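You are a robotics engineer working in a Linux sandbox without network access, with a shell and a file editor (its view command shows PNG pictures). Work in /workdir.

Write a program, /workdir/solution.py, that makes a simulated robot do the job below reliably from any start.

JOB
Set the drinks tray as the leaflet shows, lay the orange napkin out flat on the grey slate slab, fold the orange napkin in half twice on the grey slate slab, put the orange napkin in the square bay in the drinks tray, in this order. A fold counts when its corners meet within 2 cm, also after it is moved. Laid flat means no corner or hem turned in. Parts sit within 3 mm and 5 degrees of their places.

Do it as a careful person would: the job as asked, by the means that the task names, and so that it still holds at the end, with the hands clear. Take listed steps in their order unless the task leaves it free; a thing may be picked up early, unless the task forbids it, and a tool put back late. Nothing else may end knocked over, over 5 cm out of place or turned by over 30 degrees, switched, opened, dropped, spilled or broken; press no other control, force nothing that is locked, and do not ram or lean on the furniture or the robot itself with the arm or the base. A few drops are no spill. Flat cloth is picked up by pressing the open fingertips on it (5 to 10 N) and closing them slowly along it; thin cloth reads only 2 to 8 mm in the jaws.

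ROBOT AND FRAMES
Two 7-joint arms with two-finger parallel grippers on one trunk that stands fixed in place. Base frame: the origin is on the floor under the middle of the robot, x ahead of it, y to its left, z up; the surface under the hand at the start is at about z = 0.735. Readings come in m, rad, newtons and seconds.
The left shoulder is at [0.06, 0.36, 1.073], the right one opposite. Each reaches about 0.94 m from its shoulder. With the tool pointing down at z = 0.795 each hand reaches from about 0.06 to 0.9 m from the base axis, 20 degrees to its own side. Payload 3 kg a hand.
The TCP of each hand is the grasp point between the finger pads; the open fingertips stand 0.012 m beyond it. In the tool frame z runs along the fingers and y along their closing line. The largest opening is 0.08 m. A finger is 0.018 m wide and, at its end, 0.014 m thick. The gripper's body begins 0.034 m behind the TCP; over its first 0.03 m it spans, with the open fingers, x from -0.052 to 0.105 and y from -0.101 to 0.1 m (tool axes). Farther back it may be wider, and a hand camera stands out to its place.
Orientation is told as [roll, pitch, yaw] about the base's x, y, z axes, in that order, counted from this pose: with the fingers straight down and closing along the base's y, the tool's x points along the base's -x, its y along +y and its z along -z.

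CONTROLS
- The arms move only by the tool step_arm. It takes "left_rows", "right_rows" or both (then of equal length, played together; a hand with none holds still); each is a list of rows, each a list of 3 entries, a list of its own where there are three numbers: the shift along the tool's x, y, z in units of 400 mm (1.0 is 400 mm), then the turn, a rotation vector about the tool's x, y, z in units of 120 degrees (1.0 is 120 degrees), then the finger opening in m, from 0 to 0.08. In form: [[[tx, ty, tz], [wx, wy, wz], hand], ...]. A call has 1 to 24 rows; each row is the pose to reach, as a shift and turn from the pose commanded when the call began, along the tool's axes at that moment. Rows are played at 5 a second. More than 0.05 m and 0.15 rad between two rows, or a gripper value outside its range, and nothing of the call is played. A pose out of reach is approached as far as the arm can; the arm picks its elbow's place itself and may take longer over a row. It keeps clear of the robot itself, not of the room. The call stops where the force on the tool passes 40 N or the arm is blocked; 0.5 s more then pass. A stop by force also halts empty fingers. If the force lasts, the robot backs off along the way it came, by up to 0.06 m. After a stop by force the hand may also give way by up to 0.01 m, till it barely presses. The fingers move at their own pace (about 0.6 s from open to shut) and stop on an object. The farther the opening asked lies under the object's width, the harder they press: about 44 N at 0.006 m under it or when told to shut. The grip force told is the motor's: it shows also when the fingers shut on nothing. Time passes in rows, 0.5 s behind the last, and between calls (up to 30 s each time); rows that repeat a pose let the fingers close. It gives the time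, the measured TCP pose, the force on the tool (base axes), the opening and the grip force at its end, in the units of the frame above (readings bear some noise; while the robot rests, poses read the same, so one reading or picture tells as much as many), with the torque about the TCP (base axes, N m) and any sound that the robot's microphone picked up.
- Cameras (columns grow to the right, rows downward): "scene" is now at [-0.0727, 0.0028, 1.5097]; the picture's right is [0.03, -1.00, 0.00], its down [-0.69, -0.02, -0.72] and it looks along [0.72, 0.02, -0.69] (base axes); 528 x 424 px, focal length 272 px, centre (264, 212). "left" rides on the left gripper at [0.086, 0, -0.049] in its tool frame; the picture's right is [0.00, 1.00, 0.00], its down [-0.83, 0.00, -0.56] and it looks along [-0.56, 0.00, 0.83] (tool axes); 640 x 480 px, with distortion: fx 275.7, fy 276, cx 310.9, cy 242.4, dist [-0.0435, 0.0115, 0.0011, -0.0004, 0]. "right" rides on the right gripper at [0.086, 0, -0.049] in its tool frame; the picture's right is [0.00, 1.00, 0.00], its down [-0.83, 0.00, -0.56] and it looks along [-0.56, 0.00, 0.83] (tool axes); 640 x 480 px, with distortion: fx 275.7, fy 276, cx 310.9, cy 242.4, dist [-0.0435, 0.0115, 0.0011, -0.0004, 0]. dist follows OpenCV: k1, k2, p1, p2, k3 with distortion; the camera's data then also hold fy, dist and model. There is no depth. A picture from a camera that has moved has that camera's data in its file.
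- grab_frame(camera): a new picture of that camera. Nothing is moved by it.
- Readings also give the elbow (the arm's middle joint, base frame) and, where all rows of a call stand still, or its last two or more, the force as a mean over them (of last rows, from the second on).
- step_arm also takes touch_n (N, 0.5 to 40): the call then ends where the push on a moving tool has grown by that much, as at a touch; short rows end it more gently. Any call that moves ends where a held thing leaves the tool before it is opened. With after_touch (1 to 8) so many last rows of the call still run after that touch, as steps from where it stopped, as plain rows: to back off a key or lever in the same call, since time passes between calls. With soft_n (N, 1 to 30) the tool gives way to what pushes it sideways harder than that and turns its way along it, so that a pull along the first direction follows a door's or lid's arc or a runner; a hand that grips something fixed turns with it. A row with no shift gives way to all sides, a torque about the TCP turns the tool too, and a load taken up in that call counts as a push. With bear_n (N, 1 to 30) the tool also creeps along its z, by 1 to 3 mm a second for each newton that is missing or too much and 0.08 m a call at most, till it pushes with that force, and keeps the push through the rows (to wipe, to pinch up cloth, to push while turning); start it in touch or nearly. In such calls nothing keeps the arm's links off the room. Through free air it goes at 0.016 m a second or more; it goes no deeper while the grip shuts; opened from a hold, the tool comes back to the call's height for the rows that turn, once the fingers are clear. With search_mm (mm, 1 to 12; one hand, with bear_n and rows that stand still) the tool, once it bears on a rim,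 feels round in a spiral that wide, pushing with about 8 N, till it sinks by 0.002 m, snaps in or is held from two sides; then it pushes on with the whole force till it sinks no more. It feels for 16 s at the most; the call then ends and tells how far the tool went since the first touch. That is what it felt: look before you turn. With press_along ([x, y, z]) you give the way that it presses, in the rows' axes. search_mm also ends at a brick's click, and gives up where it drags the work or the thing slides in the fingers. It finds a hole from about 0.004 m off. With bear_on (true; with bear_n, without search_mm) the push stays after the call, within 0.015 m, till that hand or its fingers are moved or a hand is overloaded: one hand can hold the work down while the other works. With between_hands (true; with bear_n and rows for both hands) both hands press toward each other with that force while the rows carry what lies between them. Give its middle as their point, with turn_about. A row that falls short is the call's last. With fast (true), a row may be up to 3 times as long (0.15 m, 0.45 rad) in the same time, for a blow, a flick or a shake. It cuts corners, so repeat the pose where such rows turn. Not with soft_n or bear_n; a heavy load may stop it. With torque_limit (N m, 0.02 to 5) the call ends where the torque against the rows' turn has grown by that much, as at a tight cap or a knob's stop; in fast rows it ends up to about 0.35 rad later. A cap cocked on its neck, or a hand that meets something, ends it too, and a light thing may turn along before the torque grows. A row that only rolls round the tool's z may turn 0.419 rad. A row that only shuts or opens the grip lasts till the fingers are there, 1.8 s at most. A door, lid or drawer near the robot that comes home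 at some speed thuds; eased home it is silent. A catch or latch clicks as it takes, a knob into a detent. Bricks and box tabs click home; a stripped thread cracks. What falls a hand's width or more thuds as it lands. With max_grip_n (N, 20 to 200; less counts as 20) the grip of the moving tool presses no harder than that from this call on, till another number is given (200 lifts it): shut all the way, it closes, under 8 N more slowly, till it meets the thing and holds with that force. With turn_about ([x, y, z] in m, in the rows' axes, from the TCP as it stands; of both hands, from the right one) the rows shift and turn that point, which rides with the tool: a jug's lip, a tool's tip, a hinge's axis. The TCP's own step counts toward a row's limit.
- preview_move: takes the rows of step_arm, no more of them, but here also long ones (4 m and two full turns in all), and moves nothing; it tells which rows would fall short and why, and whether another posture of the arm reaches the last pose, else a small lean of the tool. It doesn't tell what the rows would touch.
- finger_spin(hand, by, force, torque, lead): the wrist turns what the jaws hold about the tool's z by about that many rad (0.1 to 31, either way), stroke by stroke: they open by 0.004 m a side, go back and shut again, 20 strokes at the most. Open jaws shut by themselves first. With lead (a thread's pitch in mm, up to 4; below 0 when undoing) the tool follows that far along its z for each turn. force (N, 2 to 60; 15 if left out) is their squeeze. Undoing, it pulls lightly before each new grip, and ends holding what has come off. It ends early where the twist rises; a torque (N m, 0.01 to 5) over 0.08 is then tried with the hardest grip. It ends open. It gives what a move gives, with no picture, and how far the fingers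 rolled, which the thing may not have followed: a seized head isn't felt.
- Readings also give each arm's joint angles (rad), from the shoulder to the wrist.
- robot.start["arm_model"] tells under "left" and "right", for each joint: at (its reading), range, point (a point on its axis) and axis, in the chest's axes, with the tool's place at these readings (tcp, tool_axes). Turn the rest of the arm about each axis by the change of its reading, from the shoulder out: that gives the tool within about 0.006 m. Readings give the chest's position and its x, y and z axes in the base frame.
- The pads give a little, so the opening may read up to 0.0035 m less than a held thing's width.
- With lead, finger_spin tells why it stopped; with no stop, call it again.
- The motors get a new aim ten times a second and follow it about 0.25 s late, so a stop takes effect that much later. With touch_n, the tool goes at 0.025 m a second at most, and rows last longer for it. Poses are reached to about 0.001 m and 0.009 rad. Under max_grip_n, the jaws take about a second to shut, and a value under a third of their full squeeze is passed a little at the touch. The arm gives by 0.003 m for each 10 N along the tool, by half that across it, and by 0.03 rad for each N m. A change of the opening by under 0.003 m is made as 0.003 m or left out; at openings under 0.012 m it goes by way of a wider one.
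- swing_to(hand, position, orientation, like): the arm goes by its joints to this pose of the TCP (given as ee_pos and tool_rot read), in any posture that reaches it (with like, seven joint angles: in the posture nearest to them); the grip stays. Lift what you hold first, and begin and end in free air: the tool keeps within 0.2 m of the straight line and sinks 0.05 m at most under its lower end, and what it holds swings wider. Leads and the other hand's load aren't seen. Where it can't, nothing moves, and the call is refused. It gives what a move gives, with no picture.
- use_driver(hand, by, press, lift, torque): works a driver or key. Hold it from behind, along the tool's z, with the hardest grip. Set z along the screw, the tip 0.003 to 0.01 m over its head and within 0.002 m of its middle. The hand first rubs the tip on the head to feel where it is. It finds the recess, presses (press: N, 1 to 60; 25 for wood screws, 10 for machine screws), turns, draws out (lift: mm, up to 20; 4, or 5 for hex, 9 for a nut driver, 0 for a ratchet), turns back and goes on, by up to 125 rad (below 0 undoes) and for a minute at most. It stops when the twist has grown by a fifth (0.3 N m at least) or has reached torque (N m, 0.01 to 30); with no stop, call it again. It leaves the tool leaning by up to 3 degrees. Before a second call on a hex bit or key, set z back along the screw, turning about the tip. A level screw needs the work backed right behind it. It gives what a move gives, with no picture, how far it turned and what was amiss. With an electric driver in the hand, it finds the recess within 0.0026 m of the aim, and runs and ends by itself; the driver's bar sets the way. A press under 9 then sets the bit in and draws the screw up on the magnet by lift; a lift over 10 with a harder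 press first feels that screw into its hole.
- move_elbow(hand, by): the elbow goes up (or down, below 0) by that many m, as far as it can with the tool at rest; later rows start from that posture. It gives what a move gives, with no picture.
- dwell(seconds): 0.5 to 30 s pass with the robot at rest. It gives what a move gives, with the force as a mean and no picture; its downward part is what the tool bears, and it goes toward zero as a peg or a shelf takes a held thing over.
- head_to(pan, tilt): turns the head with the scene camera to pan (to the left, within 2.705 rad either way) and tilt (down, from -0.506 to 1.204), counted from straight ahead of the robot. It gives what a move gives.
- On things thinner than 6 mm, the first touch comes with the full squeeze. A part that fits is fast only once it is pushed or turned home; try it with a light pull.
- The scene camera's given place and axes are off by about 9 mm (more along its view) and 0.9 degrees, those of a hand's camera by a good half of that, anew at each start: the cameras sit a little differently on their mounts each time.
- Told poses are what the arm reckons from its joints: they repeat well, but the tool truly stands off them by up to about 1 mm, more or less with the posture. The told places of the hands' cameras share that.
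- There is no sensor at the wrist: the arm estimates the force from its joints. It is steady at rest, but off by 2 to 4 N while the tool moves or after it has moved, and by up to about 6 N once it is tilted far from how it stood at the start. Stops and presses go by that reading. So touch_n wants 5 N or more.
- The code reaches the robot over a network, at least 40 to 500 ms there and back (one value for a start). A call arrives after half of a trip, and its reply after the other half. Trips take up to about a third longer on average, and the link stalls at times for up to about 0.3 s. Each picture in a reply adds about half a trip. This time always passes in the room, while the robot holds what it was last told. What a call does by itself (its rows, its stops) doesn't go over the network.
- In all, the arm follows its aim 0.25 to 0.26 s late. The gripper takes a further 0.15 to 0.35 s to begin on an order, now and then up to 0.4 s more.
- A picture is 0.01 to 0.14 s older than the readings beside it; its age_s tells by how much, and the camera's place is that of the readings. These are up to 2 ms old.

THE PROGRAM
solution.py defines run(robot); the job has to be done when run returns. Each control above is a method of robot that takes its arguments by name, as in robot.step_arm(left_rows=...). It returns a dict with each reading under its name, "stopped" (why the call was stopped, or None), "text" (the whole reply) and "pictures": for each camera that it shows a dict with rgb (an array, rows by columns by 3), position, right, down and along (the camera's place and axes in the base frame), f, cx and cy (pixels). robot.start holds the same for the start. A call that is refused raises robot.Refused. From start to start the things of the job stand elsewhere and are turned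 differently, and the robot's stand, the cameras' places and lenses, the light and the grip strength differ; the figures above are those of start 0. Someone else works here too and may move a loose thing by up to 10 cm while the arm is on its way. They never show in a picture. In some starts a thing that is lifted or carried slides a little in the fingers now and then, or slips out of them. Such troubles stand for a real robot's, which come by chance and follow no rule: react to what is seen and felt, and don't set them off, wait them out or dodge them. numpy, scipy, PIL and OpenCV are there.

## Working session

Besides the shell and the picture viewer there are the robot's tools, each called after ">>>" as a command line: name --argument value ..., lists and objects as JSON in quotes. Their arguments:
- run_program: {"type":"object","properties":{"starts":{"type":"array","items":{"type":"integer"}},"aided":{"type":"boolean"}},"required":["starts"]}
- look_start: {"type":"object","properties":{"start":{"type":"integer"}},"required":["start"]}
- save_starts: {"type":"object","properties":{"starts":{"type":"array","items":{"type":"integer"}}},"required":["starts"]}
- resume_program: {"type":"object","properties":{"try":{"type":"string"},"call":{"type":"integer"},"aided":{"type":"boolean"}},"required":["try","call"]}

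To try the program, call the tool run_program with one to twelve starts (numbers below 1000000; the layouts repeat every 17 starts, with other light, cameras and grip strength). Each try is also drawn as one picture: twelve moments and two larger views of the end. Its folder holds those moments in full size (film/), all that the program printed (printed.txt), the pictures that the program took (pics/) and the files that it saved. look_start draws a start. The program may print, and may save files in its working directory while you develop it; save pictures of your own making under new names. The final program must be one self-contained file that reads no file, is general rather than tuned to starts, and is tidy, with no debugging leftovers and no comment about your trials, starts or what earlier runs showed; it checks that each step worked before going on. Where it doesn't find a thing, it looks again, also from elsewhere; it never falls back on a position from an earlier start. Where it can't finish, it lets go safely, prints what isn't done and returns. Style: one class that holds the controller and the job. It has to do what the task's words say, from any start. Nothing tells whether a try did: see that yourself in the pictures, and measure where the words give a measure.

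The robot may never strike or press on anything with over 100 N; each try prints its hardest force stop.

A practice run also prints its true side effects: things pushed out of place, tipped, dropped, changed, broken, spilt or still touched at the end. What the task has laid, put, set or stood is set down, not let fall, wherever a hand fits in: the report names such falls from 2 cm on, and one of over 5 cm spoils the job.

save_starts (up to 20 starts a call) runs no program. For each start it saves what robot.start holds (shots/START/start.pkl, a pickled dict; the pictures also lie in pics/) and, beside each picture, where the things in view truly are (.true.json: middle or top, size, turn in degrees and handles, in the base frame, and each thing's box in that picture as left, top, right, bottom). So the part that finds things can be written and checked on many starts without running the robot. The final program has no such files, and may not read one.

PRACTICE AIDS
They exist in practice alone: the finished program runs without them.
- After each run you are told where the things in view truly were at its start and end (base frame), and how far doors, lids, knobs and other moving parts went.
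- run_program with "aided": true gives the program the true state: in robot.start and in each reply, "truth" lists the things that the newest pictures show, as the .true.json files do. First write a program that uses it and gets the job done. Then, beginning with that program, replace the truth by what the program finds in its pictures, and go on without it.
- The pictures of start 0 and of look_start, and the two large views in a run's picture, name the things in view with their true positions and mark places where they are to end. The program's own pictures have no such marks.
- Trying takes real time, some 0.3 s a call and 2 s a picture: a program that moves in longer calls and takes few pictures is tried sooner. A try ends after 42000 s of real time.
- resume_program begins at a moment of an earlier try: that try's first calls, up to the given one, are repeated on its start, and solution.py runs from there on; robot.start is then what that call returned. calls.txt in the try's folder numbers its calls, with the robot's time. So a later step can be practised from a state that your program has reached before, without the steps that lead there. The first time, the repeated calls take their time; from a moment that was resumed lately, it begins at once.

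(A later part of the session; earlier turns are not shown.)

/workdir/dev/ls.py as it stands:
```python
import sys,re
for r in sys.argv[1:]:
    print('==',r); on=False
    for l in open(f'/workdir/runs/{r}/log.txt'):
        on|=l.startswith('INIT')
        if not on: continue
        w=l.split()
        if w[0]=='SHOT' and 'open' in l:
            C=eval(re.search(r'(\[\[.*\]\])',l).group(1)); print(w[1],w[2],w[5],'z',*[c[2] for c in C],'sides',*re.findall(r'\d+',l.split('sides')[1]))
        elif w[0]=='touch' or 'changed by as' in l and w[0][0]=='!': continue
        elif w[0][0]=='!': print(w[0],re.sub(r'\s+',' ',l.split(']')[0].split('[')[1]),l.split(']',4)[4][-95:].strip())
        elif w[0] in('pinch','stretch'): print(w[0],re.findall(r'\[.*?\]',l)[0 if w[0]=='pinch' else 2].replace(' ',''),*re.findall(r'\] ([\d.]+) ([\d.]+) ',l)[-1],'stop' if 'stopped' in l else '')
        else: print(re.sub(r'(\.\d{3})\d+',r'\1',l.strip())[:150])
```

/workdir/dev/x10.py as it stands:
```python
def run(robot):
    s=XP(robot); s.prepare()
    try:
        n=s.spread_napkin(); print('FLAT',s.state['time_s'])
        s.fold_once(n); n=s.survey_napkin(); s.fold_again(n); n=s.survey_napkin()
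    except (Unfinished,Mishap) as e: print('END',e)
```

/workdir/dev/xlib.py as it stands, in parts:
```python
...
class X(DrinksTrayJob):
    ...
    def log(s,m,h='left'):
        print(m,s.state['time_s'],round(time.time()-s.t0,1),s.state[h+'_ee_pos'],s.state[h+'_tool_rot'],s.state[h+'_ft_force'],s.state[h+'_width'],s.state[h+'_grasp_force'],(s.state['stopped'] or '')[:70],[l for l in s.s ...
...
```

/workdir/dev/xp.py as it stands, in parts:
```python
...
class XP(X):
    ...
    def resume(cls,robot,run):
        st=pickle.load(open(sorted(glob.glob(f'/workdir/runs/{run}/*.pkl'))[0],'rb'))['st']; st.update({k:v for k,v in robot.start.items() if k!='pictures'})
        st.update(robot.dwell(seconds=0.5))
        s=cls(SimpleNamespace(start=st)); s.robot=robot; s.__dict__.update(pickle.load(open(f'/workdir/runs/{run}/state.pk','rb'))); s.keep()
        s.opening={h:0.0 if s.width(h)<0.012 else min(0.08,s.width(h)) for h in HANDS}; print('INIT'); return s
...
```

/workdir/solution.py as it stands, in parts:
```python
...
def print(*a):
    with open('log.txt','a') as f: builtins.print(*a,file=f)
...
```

```bash
cd /workdir && sed -i 's/self\.middle\b/self.stage/g' dev/p1_motion.py dev/p7_clothvision.py dev/p8_cloth.py && sed -i 's/s\.middle\b/s.stage/g; s/'"'middle'"'/'"'stage'"'/' dev/xp.py && cat > dev/lint.py <<'E'
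import ast,collections,builtins,symtable
src=open('/workdir/solution.py').read(); t=ast.parse(src); M=set(); A=set(); U=set()
for c in [n for n in t.body if isinstance(n,ast.ClassDef)]:
    names=[f.name for f in c.body if isinstance(f,ast.FunctionDef)]; M|=set(names)
    for n,k in collections.Counter(names).items():
        if k>1: print('DUPLICATE',n)
    for f in c.body:
        if isinstance(f,ast.Assign): A|={x.id for x in f.targets}
for n in ast.walk(t):
    if isinstance(n,ast.Attribute) and isinstance(n.value,ast.Name) and n.value.id in('self','s'): (A if isinstance(n.ctx,ast.Store) else U).add(n.attr)
if A&M: print('CLASH',A&M)
if U-A-M-{'__dict__'}: print('UNDEFINED',U-A-M)
top=symtable.symtable(src,'s','exec'); G={s.get_name() for s in top.get_symbols() if s.is_assigned() or s.is_imported() or s.is_namespace()}|set(dir(builtins))
def walk(tb):
    for s in tb.get_symbols():
        if s.is_global() and s.is_referenced() and s.get_name() not in G: print('NAME',tb.get_name(),s.get_name())
    for c in tb.get_children(): walk(c)
walk(top)
main=[c for c in t.body if getattr(c,'name','')=='DrinksTrayJob'][0]
un={f.name for f in main.body if isinstance(f,ast.FunctionDef)}-{n.attr for n in ast.walk(t) if isinstance(n,ast.Attribute)}-{'__init__'}
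if un: print('UNUSED',un)
E
sed -i 's#^python3 -c "import ast.*#python3 dev/lint.py#' dev/build.sh
cat >> dev/xp.py <<'E'
def guarded(f):
    def run(robot):
        try: f(robot)
        except Exception: print('CRASH',traceback.format_exc()[-700:])
    return run
E
sed -i '1i @guarded' dev/x10.py
dev/build.sh xp.py x10.py && FLAT=1 python3 dev/mock.py runs/015_start1/002top.pkl runs/016_start1/002top.pkl runs/016_start1/006top.pkl runs/016_start1/012top.pkl 2>&1 | tail -3; H=5 python3 dev/mock.py $(ls runs/012_start1/*top.pkl | sed -n 2p) runs/016_start1/001top.pkl | tail; grep -c CRASH /tmp/mock/log.txt; grep -n "heap" dev/p[346]*.py
```

```text
UNUSED {'rays'}
NAP 0.54 [1 1 0 1] [123 280 121 262]
NAP 0.30 [1 1 1 1] [137 157 123 137]
ok 36 calls 117 s
INIT [0.54   0.1454 0.898  0.4774] [0.719  0.3157] 7.4
NAP 0.39 [1 1 0 1] [144 178  99 217]
SPAN 0.338
SPAN 0.232
NAP 1.00 [1 1 1 0] [257 262 259 223]
ok 293 calls 1058 s
0
dev/p4_partvision.py:232:    def find_heap(self, views):
dev/p4_partvision.py:237:            self.heap = at(places[labels == 1 + np.bincount(labels.ravel())[1:].argmax()], TABLE + 0.04)
dev/p6_tray.py:40:        self.find_heap(views)
dev/p6_tray.py:94:        """The cheapest hand, pitch and yaws to take the part and put it at the goal."""
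dev/p6_tray.py:111:        others = np.concatenate([self.heap] + [self.surface_points(other) for other in self.parts if other is not part])[:, :2]
```

>>> run_program --starts '[0,1,3,6,12]' --aided true

```text
start 0: the program ran to its end; ended at 1515 s after 563 calls; force stops 0; side effects: none; picture: runs/019_start0/film.png
truly, at the start (base frame, m): walnut drinks tray middle [0.782, -0.018, 0.746], turned 80.0 degrees; walnut wine decanter middle [0.858, -0.311, 0.799], turned -165.0 degrees; amber glass stopper middle [0.745, -0.262, 0.753], turned -100.0 degrees; green liqueur glass middle [0.532, -0.031, 0.762], turned 97.0 degrees; green liqueur glass middle [0.566, 0.134, 0.762], turned 172.0 degrees; green liqueur glass middle [0.595, -0.088, 0.762], turned -99.0 degrees; green liqueur glass middle [0.598, -0.011, 0.762], turned 92.0 degrees; green liqueur glass middle [0.544, -0.296, 0.762], turned -6.0 degrees; green liqueur glass middle [0.606, -0.21, 0.762], turned -73.0 degrees; yellow olive pot middle [0.63, -0.286, 0.759], turned 2.0 degrees; yellow pot lid middle [0.574, -0.374, 0.75], turned -114.0 degrees; orange napkin middle [0.7, 0.343, 0.751], its own corners [[0.73, 0.403, 0.736], [0.717, 0.276, 0.736], [0.732, 0.311, 0.766], [0.619, 0.429, 0.736]], 31% lying open; grey slate slab top [0.72, 0.313, 0.735], turned 0.0 degrees; square bay in the drinks tray top [0.765, -0.111, 0.743], turned 80.0 degrees; wooden stopper ring middle [0.738, -0.342, 0.743], turned -90.0 degrees
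truly, at the end (base frame, m): walnut drinks tray middle [0.78, -0.018, 0.746], turned 80.0 degrees; walnut wine decanter middle [0.741, 0.025, 0.807], turned 174.0 degrees; amber glass stopper middle [0.742, 0.024, 0.876], turned -33.0 degrees; green liqueur glass middle [0.862, 0.075, 0.77], turned 89.0 degrees; green liqueur glass middle [0.87, 0.131, 0.77], turned 180.0 degrees; green liqueur glass middle [0.799, 0.087, 0.77], turned -115.0 degrees; green liqueur glass middle [0.807, 0.142, 0.77], turned 144.0 degrees; green liqueur glass middle [0.745, 0.153, 0.77], turned -22.0 degrees; green liqueur glass middle [0.734, 0.098, 0.77], turned -21.0 degrees; yellow olive pot middle [0.836, 0.01, 0.767], turned -87.0 degrees; yellow pot lid middle [0.835, 0.01, 0.799], turned 171.0 degrees; orange napkin middle [0.636, 0.296, 0.75], its own corners [[0.598, 0.209, 0.742], [0.587, 0.325, 0.736], [0.699, 0.402, 0.765], [0.588, 0.232, 0.745]], 28% lying open; grey slate slab top [0.72, 0.313, 0.735], turned 0.0 degrees; square bay in the drinks tray top [0.764, -0.112, 0.743], turned 80.0 degrees; brass acorn cap middle [0.785, 0.515, 0.747], turned -90.0 degrees; brass acorn cap middle [0.84, 0.515, 0.747], turned -90.0 degrees

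start 1: the program ran to its end; ended at 1849 s after 666 calls; force stops 0; side effects: none; picture: runs/019_start1/film.png
truly, at the start (base frame, m): walnut drinks tray middle [0.784, -0.059, 0.746], turned -89.0 degrees; walnut wine decanter middle [0.973, -0.33, 0.799], turned -107.0 degrees; amber glass stopper middle [0.834, -0.371, 0.754], turned -84.0 degrees; green liqueur glass middle [0.594, 0.109, 0.762], turned 97.0 degrees; green liqueur glass middle [0.589, 0.049, 0.762], turned -99.0 degrees; green liqueur glass middle [0.61, -0.146, 0.762], turned -162.0 degrees; green liqueur glass middle [0.573, -0.317, 0.762], turned 8.0 degrees; green liqueur glass middle [0.806, -0.31, 0.762], turned 171.0 degrees; green liqueur glass middle [0.562, -0.227, 0.762], turned -165.0 degrees; yellow olive pot middle [0.56, -0.058, 0.759], turned 144.0 degrees; yellow pot lid middle [0.657, -0.32, 0.75], turned -22.0 degrees; orange napkin middle [0.666, 0.261, 0.752], its own corners [[0.658, 0.32, 0.736], [0.726, 0.219, 0.736], [0.704, 0.271, 0.776], [0.581, 0.305, 0.735]], 28% lying open; grey slate slab top [0.72, 0.313, 0.735], turned 0.0 degrees; square bay in the drinks tray top [0.782, 0.036, 0.743], turned -89.0 degrees; wooden stopper ring middle [0.834, -0.371, 0.743], turned -84.0 degrees; brass acorn cap middle [0.785, 0.515, 0.747], turned -90.0 degrees
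truly, at the end (base frame, m): walnut drinks tray middle [0.783, -0.059, 0.746], turned -89.0 degrees; orange napkin middle [0.667, 0.235, 0.744], its own corners [[0.534, 0.214, 0.752], [0.598, 0.302, 0.749], [0.826, 0.305, 0.737], [0.663, 0.205, 0.74]], 47% lying open; grey slate slab top [0.72, 0.313, 0.735], turned 0.0 degrees; square bay in the drinks tray top [0.781, 0.036, 0.743], turned -89.0 degrees; brass acorn cap middle [0.785, 0.515, 0.747], turned -90.0 degrees; small round cheese middle [0.58, 0.742, 0.756], turned 120.0 degrees; green roof middle [0.645, 0.597, 0.759], turned -90.0 degrees; brass acorn cap middle [0.84, 0.515, 0.747], turned -90.0 degrees; small round cheese middle [0.58, 0.812, 0.756], turned 50.0 degrees; brass acorn cap middle [0.785, 0.565, 0.747], turned -90.0 degrees; brass acorn cap middle [0.84, 0.565, 0.747], turned -90.0 degrees

start 3: the program ran to its end; ended at 1597 s after 590 calls; force stops 1, the hardest at 45 N; side effects: none; picture: runs/019_start3/film.png
truly, at the start (base frame, m): walnut drinks tray middle [0.796, -0.043, 0.746], turned -87.0 degrees; walnut wine decanter middle [0.932, -0.327, 0.799], turned 167.0 degrees; amber glass stopper middle [0.736, -0.292, 0.754], turned -81.0 degrees; green liqueur glass middle [0.637, 0.107, 0.762], turned -52.0 degrees; green liqueur glass middle [0.574, -0.005, 0.762], turned -92.0 degrees; green liqueur glass middle [0.61, -0.161, 0.762], turned 88.0 degrees; green liqueur glass middle [0.629, -0.069, 0.762], turned -168.0 degrees; green liqueur glass middle [0.54, -0.11, 0.762], turned 18.0 degrees; green liqueur glass middle [0.652, -0.307, 0.762], turned -118.0 degrees; yellow olive pot middle [0.819, -0.303, 0.759], turned 5.0 degrees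; yellow pot lid middle [0.563, -0.26, 0.75], turned -92.0 degrees; orange napkin middle [0.712, 0.366, 0.751], its own corners [[0.708, 0.426, 0.736], [0.778, 0.365, 0.736], [0.714, 0.301, 0.736], [0.622, 0.434, 0.736]], 33% lying open; grey slate slab top [0.72, 0.313, 0.735], turned 0.0 degrees; square bay in the drinks tray top [0.791, 0.052, 0.743], turned -87.0 degrees; brass acorn cap middle [0.785, 0.515, 0.747], turned -90.0 degrees; green roof middle [0.645, 0.597, 0.759], turned -90.0 degrees
truly, at the end (base frame, m): walnut drinks tray middle [0.797, -0.043, 0.746], turned -86.0 degrees; walnut wine decanter middle [0.844, -0.076, 0.807], turned 160.0 degrees; amber glass stopper middle [0.845, -0.076, 0.875], turned -51.0 degrees; green liqueur glass middle [0.742, -0.21, 0.77], turned -29.0 degrees; green liqueur glass middle [0.87, -0.202, 0.77], turned -69.0 degrees; green liqueur glass middle [0.804, -0.149, 0.77], turned 60.0 degrees; green liqueur glass middle [0.738, -0.154, 0.77], turned -160.0 degrees; green liqueur glass middle [0.806, -0.206, 0.77], turned 3.0 degrees; green liqueur glass middle [0.868, -0.146, 0.77], turned -98.0 degrees; yellow olive pot middle [0.749, -0.082, 0.767], turned -3.0 degrees; yellow pot lid middle [0.749, -0.083, 0.799], turned -145.0 degrees; orange napkin middle [0.634, 0.292, 0.75], its own corners [[0.56, 0.199, 0.736], [0.655, 0.23, 0.742], [0.613, 0.384, 0.761], [0.586, 0.356, 0.736]], 24% lying open; grey slate slab top [0.72, 0.313, 0.735], turned 0.0 degrees; square bay in the drinks tray top [0.791, 0.052, 0.743], turned -86.0 degrees; brass acorn cap middle [0.785, 0.515, 0.747], turned -90.0 degrees; green roof middle [0.645, 0.597, 0.759], turned -90.0 degrees

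start 6: the program ran to its end; ended at 1692 s after 669 calls; force stops 0; side effects: none; picture: runs/019_start6/film.png
truly, at the start (base frame, m): walnut drinks tray middle [0.784, 0.026, 0.746], turned 84.0 degrees; walnut wine decanter middle [0.866, -0.254, 0.799], turned -49.0 degrees; amber glass stopper middle [0.676, -0.226, 0.754], turned -113.0 degrees; green liqueur glass middle [0.597, 0.161, 0.762], turned -55.0 degrees; green liqueur glass middle [0.536, 0.058, 0.762], turned -69.0 degrees; green liqueur glass middle [0.607, 0.055, 0.762], turned 174.0 degrees; green liqueur glass middle [0.568, -0.043, 0.762], turned 148.0 degrees; green liqueur glass middle [0.613, -0.131, 0.762], turned -89.0 degrees; green liqueur glass middle [0.587, -0.191, 0.762], turned -71.0 degrees; yellow olive pot middle [0.658, -0.309, 0.759], turned -86.0 degrees; yellow pot lid middle [0.573, -0.287, 0.75], turned -155.0 degrees; orange napkin middle [0.657, 0.37, 0.75], its own corners [[0.692, 0.431, 0.736], [0.697, 0.324, 0.75], [0.679, 0.343, 0.788], [0.585, 0.461, 0.736]], 33% lying open; square bay in the drinks tray top [0.774, -0.069, 0.743], turned 84.0 degrees; wooden stopper ring middle [0.676, -0.226, 0.743], turned -113.0 degrees
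truly, at the end (base frame, m): walnut drinks tray middle [0.784, 0.026, 0.746], turned 84.0 degrees; walnut wine decanter middle [0.744, 0.066, 0.807], turned -40.0 degrees; amber glass stopper middle [0.744, 0.066, 0.875], turned -70.0 degrees; green liqueur glass middle [0.797, 0.131, 0.77], turned -95.0 degrees; green liqueur glass middle [0.738, 0.195, 0.77], turned -54.0 degrees; green liqueur glass middle [0.732, 0.138, 0.77], turned -171.0 degrees; green liqueur glass middle [0.802, 0.187, 0.77], turned 171.0 degrees; green liqueur glass middle [0.866, 0.18, 0.77], turned -101.0 degrees; green liqueur glass middle [0.861, 0.124, 0.77], turned -85.0 degrees; yellow olive pot middle [0.838, 0.056, 0.767], turned -93.0 degrees; yellow pot lid middle [0.838, 0.056, 0.799], turned -167.0 degrees; orange napkin middle [0.605, 0.284, 0.751], its own corners [[0.641, 0.226, 0.736], [0.503, 0.257, 0.738], [0.604, 0.231, 0.748], [0.635, 0.246, 0.748]], 25% lying open; grey slate slab top [0.72, 0.363, 0.735], turned 0.0 degrees; square bay in the drinks tray top [0.774, -0.069, 0.743], turned 84.0 degrees; brass acorn cap middle [0.785, 0.565, 0.747], turned -90.0 degrees; brass acorn cap middle [0.84, 0.565, 0.747], turned -90.0 degrees

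start 12: the program ran to its end; ended at 939 s after 370 calls; force stops 0; side effects: none; picture: runs/019_start12/film.png
truly, at the start (base frame, m): walnut drinks tray middle [0.757, -0.132, 0.746], turned -91.0 degrees; walnut wine decanter middle [0.906, -0.432, 0.799], turned -146.0 degrees; amber glass stopper middle [0.808, -0.366, 0.754], turned -91.0 degrees; green liqueur glass middle [0.605, -0.034, 0.762], turned -47.0 degrees; green liqueur glass middle [0.536, -0.023, 0.762], turned 109.0 degrees; green liqueur glass middle [0.569, -0.122, 0.762], turned -4.0 degrees; green liqueur glass middle [0.565, -0.214, 0.762], turned 117.0 degrees; green liqueur glass middle [0.606, -0.292, 0.762], turned -87.0 degrees; green liqueur glass middle [0.655, -0.38, 0.762], turned -109.0 degrees; yellow olive pot middle [0.652, -0.459, 0.759], turned -99.0 degrees; yellow pot lid middle [0.569, -0.412, 0.75], turned -89.0 degrees; orange napkin middle [0.728, 0.174, 0.75], its own corners [[0.736, 0.236, 0.736], [0.811, 0.16, 0.736], [0.711, 0.05, 0.759], [0.628, 0.253, 0.736]], 42% lying open; grey slate slab top [0.72, 0.213, 0.735], turned 0.0 degrees; square bay in the drinks tray top [0.759, -0.037, 0.743], turned -91.0 degrees; brass acorn cap middle [0.785, 0.415, 0.747], turned -90.0 degrees; green roof middle [0.645, 0.497, 0.759], turned -90.0 degrees
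truly, at the end (base frame, m): walnut drinks tray middle [0.755, -0.131, 0.746], turned -91.0 degrees; walnut wine decanter middle [0.801, -0.169, 0.807], turned -155.0 degrees; amber glass stopper middle [0.801, -0.169, 0.875], turned -87.0 degrees; green liqueur glass middle [0.689, -0.236, 0.77], turned -26.0 degrees; green liqueur glass middle [0.688, -0.293, 0.77], turned 152.0 degrees; green liqueur glass middle [0.752, -0.294, 0.77], turned 17.0 degrees; green liqueur glass middle [0.816, -0.296, 0.77], turned 117.0 degrees; green liqueur glass middle [0.752, -0.238, 0.77], turned -51.0 degrees; green liqueur glass middle [0.816, -0.24, 0.77], turned -116.0 degrees; yellow olive pot middle [0.704, -0.167, 0.767], turned -107.0 degrees; yellow pot lid middle [0.705, -0.167, 0.799], turned -97.0 degrees; orange napkin middle [0.735, 0.228, 0.738], its own corners [[0.859, 0.363, 0.736], [0.852, 0.101, 0.74], [0.639, 0.145, 0.736], [0.652, 0.351, 0.736]], 80% lying open; grey slate slab top [0.72, 0.213, 0.735], turned 0.0 degrees; square bay in the drinks tray top [0.757, -0.037, 0.743], turned -91.0 degrees; brass acorn cap middle [0.84, 0.415, 0.747], turned -90.0 degrees; brass acorn cap middle [0.785, 0.415, 0.747], turned -90.0 degrees
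```

```bash
cd /workdir
cat > dev/lp.py <<'E'
import sys,re
for r in sys.argv[1:]:
    print('\n==',r,end=''); on=False
    for l in open(f'/workdir/runs/{r}/log.txt'):
        on|=l.startswith('INIT') or l.startswith('CRASH')
        w=l.split()
        if not on or not w: continue
        if w[0]=='SHOT':
            if w[2]=='top': print(f'\n{w[1]}:{w[5] if "open" in l else ""}',end=' ')
        elif w[0]=='NAP': print(''.join(re.findall(r'\[.*?\]',l)[0][1:-1].split()),end=' ')
        elif w[0]=='pinch': print('p%.1f'%(1e3*float(re.findall(r'\] ([\d.]+) ([\d.]+) ',l)[-1][0])),end=' ')
        elif w[0]=='SPAN': print('S'+w[1][2:],end=' ')
        elif w[0]=='MISHAP': f=re.findall(r"'(\w+)'",l); print('MIS',*[h for h in('left','right') if h in l],'>'.join(x for x in f if x not in('spread_napkin','open_out')).replace('check_',''),end=' ')
        elif w[0][0]=='!':
            if 'changed by as' not in l: print(w[0][:2]+('(lost)' if 'held thing' in l else '(arm)' if 'other arm' in l else '(reach)' if 'reach' in l else '(force)' if 'force' in l else '(?)'),end=' ')
        else: print(re.sub(r'(\.\d{3})\d+',r'\1',l.strip())[:150],end=' ')
print()
E
python3 dev/lp.py 019_start{0,1,3,6,12}
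```

```text
== 019_start0INIT [0.542 0.149 0.896 0.477] [0.719  0.343] 496.0 
76:0.31 0001 !l(lost) p2.9 p1.7 S212 p1.7 S233 
81:0.33 0110 p3.2 MIS right trail 
84:0.31 0000 p10.2 !r(arm) !r(arm) MIS right pinch_corner>hover>arrival 
86:0.31 0000 p1.7 !r(arm) MIS right pinch_corner>hover>arrival !r(arm) 
89:0.35 0000 p2.2 MIS right pinch_corner>hover 
92:0.42 0000 p2.3 MIS right trail 
95:0.41 1000 p2.4 !r(arm) MIS right trail 
98:0.33 0001 p2.8 !r(arm) MIS right pinch_corner>hover>arrival !r(arm) 
101:0.29 0110 p3.1 MIS right trail 
103:0.22 1001 p2.8 MIS right trail 
106:0.31 1000 p3.4 !r(arm) MIS right pinch_corner>hover>arrival !r(arm) 
109:0.29 1110 p2.5 !r(arm) MIS right pinch_corner>hover>arrival !r(arm) END the napkin does not lie flat 
== 019_start1INIT [0.54   0.144 0.898  0.476] [0.719 0.317] 372.6 
70:0.28 0001 p2.0 p2.4 S302 p0.0 MIS left pinch_corner>pinch>pinch>pinches 
74:0.57 0011 p2.4 p2.0 S244 p0.0 MIS left pinch_corner>pinch>pinch>pinches 
78:0.41 0101 p2.4 p2.4 S293 p10.5 S232 
83:0.89 0011 p10.9 p9.2 S249 p2.4 S232 
88:0.4 0000 p2.4 p2.0 S286 MIS left pinch_corner>hover 
92:0.46 0000 p2.0 p3.4 S332 p1.4 S232 
97:0.72 0111 p2.4 p2.0 S221 
99:0.44 0011 p2.4 p3.1 S263 p1.7 !l(lost) !r(lost) MIS left lay_out>hang>hang>carry>pinches 
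104:0.32 0000 p2.4 p2.4 S239 p2.7 S226 
110:0.32 0000 p2.4 p2.0 S297 p1.4 S231 
115:0.75 0111 p2.0 p2.7 S233 
117:0.41 1010 p2.0 p2.0 S233 !l(arm) !l(arm) p43.5 MIS left pinch_corner>pinch>pinch>touch_down>arrival END the napkin does not lie flat 
== 019_start3INIT [0.54   0.146 0.898  0.478] [0.719  0.327] 416.1 
70:0.33 0001 p1.9 p2.1 S289 p1.9 S227 
76:0.88 1110 p2.7 p2.2 S233 
78:0.52 1111 p2.1 p2.1 S232 
80:0.9 0110 p2.6 p2.2 S232 
82:0.51 0111 p2.9 !r(arm) MIS right pinch_corner>hover>arrival !r(arm) 
85:0.32 0000 p2.6 p2.7 S231 p10.1 S231 
91:0.31 0001 p2.2 p2.2 S238 p1.4 S230 
96:0.74 0010 p2.6 !r(force) MIS right pinch_corner>hover>arrival 
99:0.38 0101 p11.0 p2.1 S264 p2.2 S229 
104:0.81 0100 p2.2 !r(arm) MIS right pinch_corner>hover>arrival !r(arm) 
107:0.31 1001 p6.7 !r(arm) MIS right pinch_corner>hover>arrival !r(arm) 
110:0.38 0000 p2.4 !r(arm) MIS right pinch_corner>hover>arrival !r(arm) END the napkin does not lie flat 
== 019_start6INIT [0.542  0.197 0.898  0.527] [0.72   0.388] 610.1 
105:0.33 0011 p2.2 MIS right trail 
108:0.46 0010 p10.3 MIS right trail 
111:0.33 1000 p2.8 !r(arm) MIS right pinch_corner>hover>arrival !r(arm) 
114:0.31 0000 p3.2 !r(arm) MIS right pinch_corner>hover>arrival !r(arm) 
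117:0.34 1011 p2.4 p2.2 S189 p0.0 MIS left pinch_corner>pinch>pinch>pinches 
122:0.35 0001 p2.2 MIS right trail 
125:0.41 0100 p3.1 MIS right trail 
127:0.27 0110 p10.3 p2.6 S212 p0.0 MIS left pinch_corner>pinch>pinch>pinches 
132:0.41 0100 p4.3 !r(arm) MIS right pinch_corner>hover>arrival !r(arm) 
135:0.31 1000 p2.2 !r(arm) MIS right pinch_corner>hover>arrival !r(arm) 
138:0.42 0100 p8.4 MIS right trail 
141:0.33 0000 p3.1 !r(arm) !r(arm) MIS right pinch_corner>hover>arrival END the napkin does not lie flat 
== 019_start12INIT [0.542  0.045 0.898  0.377] [0.72   0.230] 436.2 
71:0.42 0001 p2.1 p2.4 S211 p1.8 S232 
76:0.66 0111 p3.0 p9.6 S232 
78:0.34 1111 p10.8 p2.7 S225 
80:0.76 1111 
81:0.81 1111 
82:0.81 1111 
83:0.81 1111 
84:0.81 1111 
85:0.81 1111 p4.8 p9.0 S225 
87:0.75 1111 
88:0.81 1111 
89:0.8 1111 END the napkin does not lie flat 
```

```bash
cd /workdir && python3 dev/cv.py 6 0.62 runs/019_start3/0{70,76,78,80,82,96}top.pkl runs/019_start12/0{76,78,80,81,85}top.pkl runs/019_start1/083top.pkl
```

```text
(no output)
```

View /workdir/v/a.png

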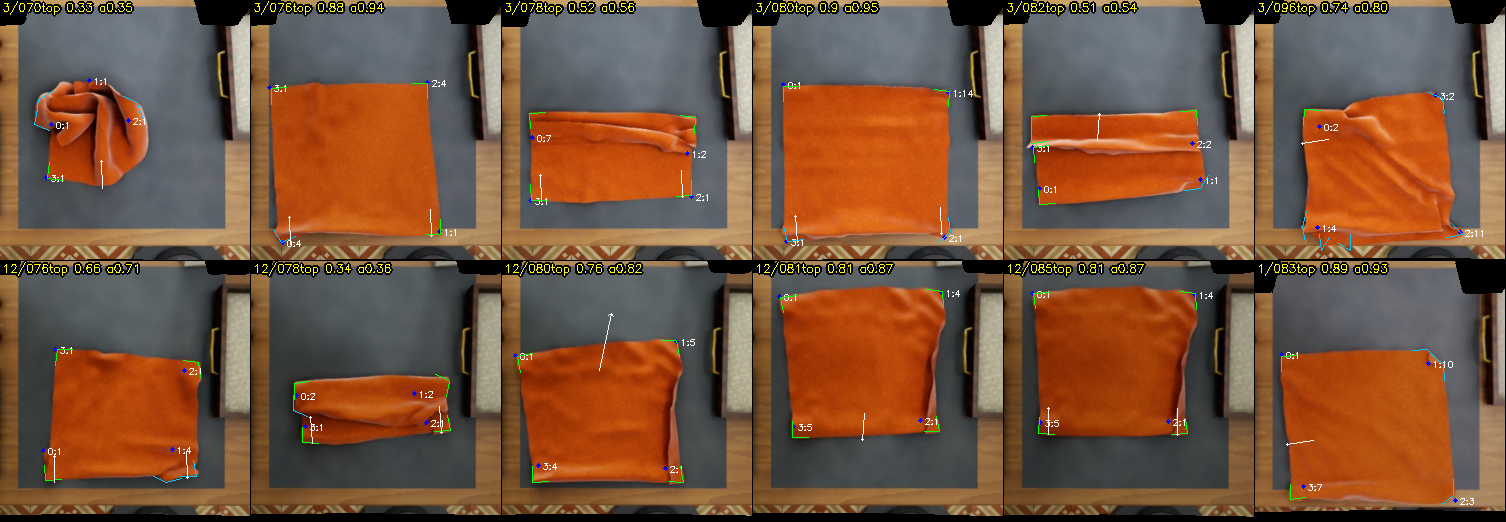

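```bash
cd /workdir
python3 dev/cv.py 6 0.62 runs/019_start0/0{76top,77mid,79hang,80mid,81top,82mid}.pkl 2>/dev/null || ls runs/019_start0/0[78]*.pkl runs/019_start1/07*.pkl | xargs -n1 basename | tr '\n' ' '
```

```text
070tglass.pkl 071tglass.pkl 072pglass.pkl 073pglass.pkl 074pglass.pkl 075start.pkl 076top.pkl 077mid.pkl 078hang.pkl 079mid.pkl 080hang.pkl 081top.pkl 082mid.pkl 083mid.pkl 084top.pkl 085mid.pkl 086top.pkl 087mid.pkl 088mid.pkl 089top.pkl 070top.pkl 071mid.pkl 072hang.pkl 073mid.pkl 074top.pkl 075mid.pkl 076hang.pkl 077mid.pkl 078top.pkl 079mid.pkl 
```

```bash
cd /workdir && python3 dev/cv.py 6 0.62 runs/019_start0/0{76top,77mid,79mid,82mid,85mid,87mid}.pkl runs/019_start1/0{70top,71mid,73mid,74top,75mid,77mid}.pkl runs/019_start3/0{71,73}mid.pkl runs/019_start6/10{5top,6mid}.pkl  runs/019_start12/07{1top,2mid}.pkl 2>&1 | tail -1
```

```text
FileNotFoundError: [Errno 2] No such file or directory: 'runs/019_start3/073mid.pkl'
```

```bash
cd /workdir && ls runs/019_start3/07[0-6]*.pkl | xargs -n1 basename | tr '\n' ' '
```

```text
070top.pkl 071mid.pkl 072mid.pkl 073hang.pkl 074mid.pkl 075hang.pkl 076top.pkl 
```

```bash
cd /workdir && python3 dev/cv.py 6 0.62 runs/019_start0/0{76top,77mid,79mid,82mid,85mid,87mid}.pkl runs/019_start1/0{70top,71mid,73mid,74top,75mid,77mid}.pkl runs/019_start3/0{72,74}mid.pkl runs/019_start6/10{5top,6mid}.pkl  runs/019_start12/07{1top,2mid}.pkl 2>&1 | tail -1
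```

```text
(no output)
```

View /workdir/v/a.png

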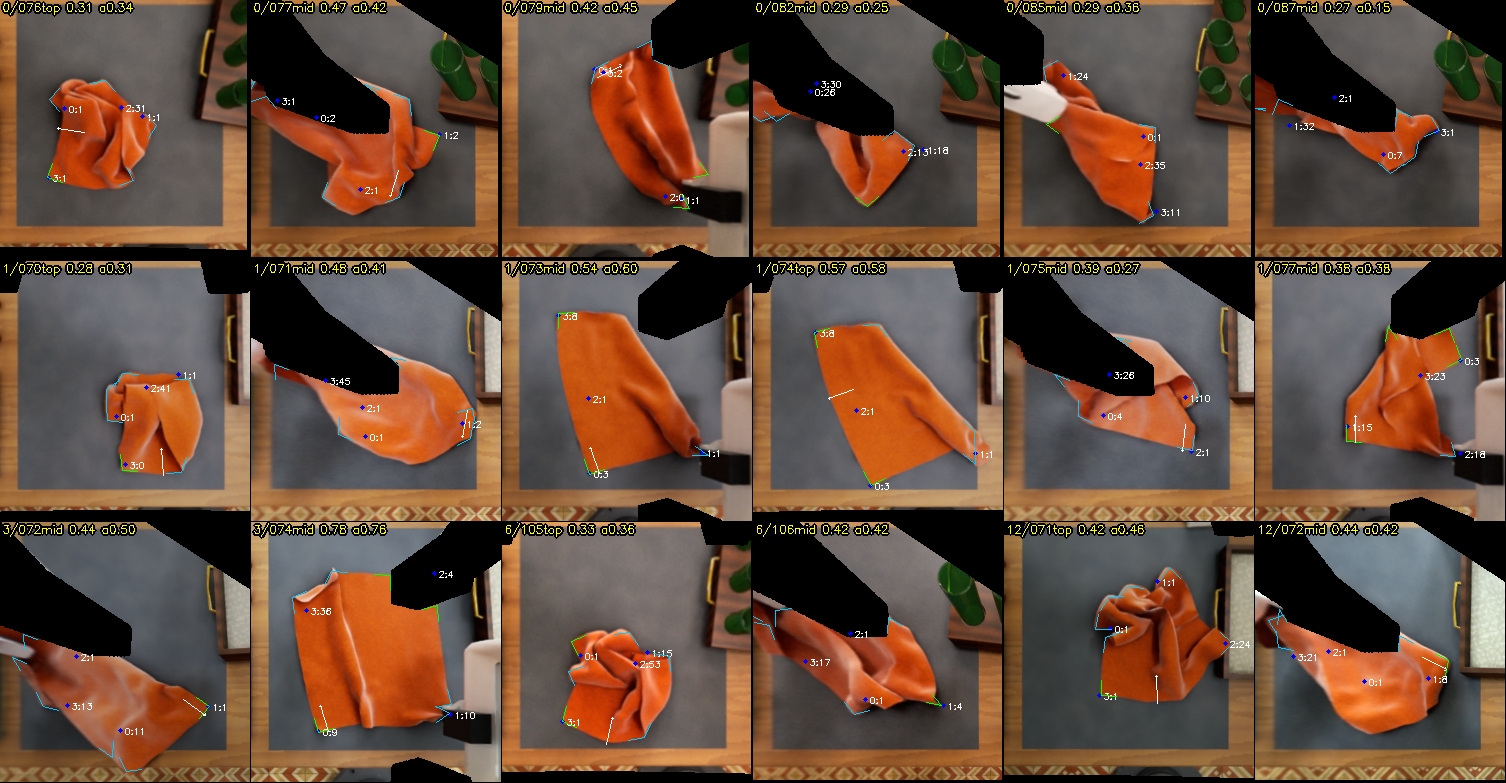

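```bash
cd /workdir
for r in 3 1 12; do python3 dev/ls.py 019_start$r | grep -B1 ' hang ' | grep -v '^--' | cut -c1-42 | paste - - | sed 's/SPAN//; s/sides.*//' | head -9; done | column -c 200
```

```text
bash: column: command not found
```

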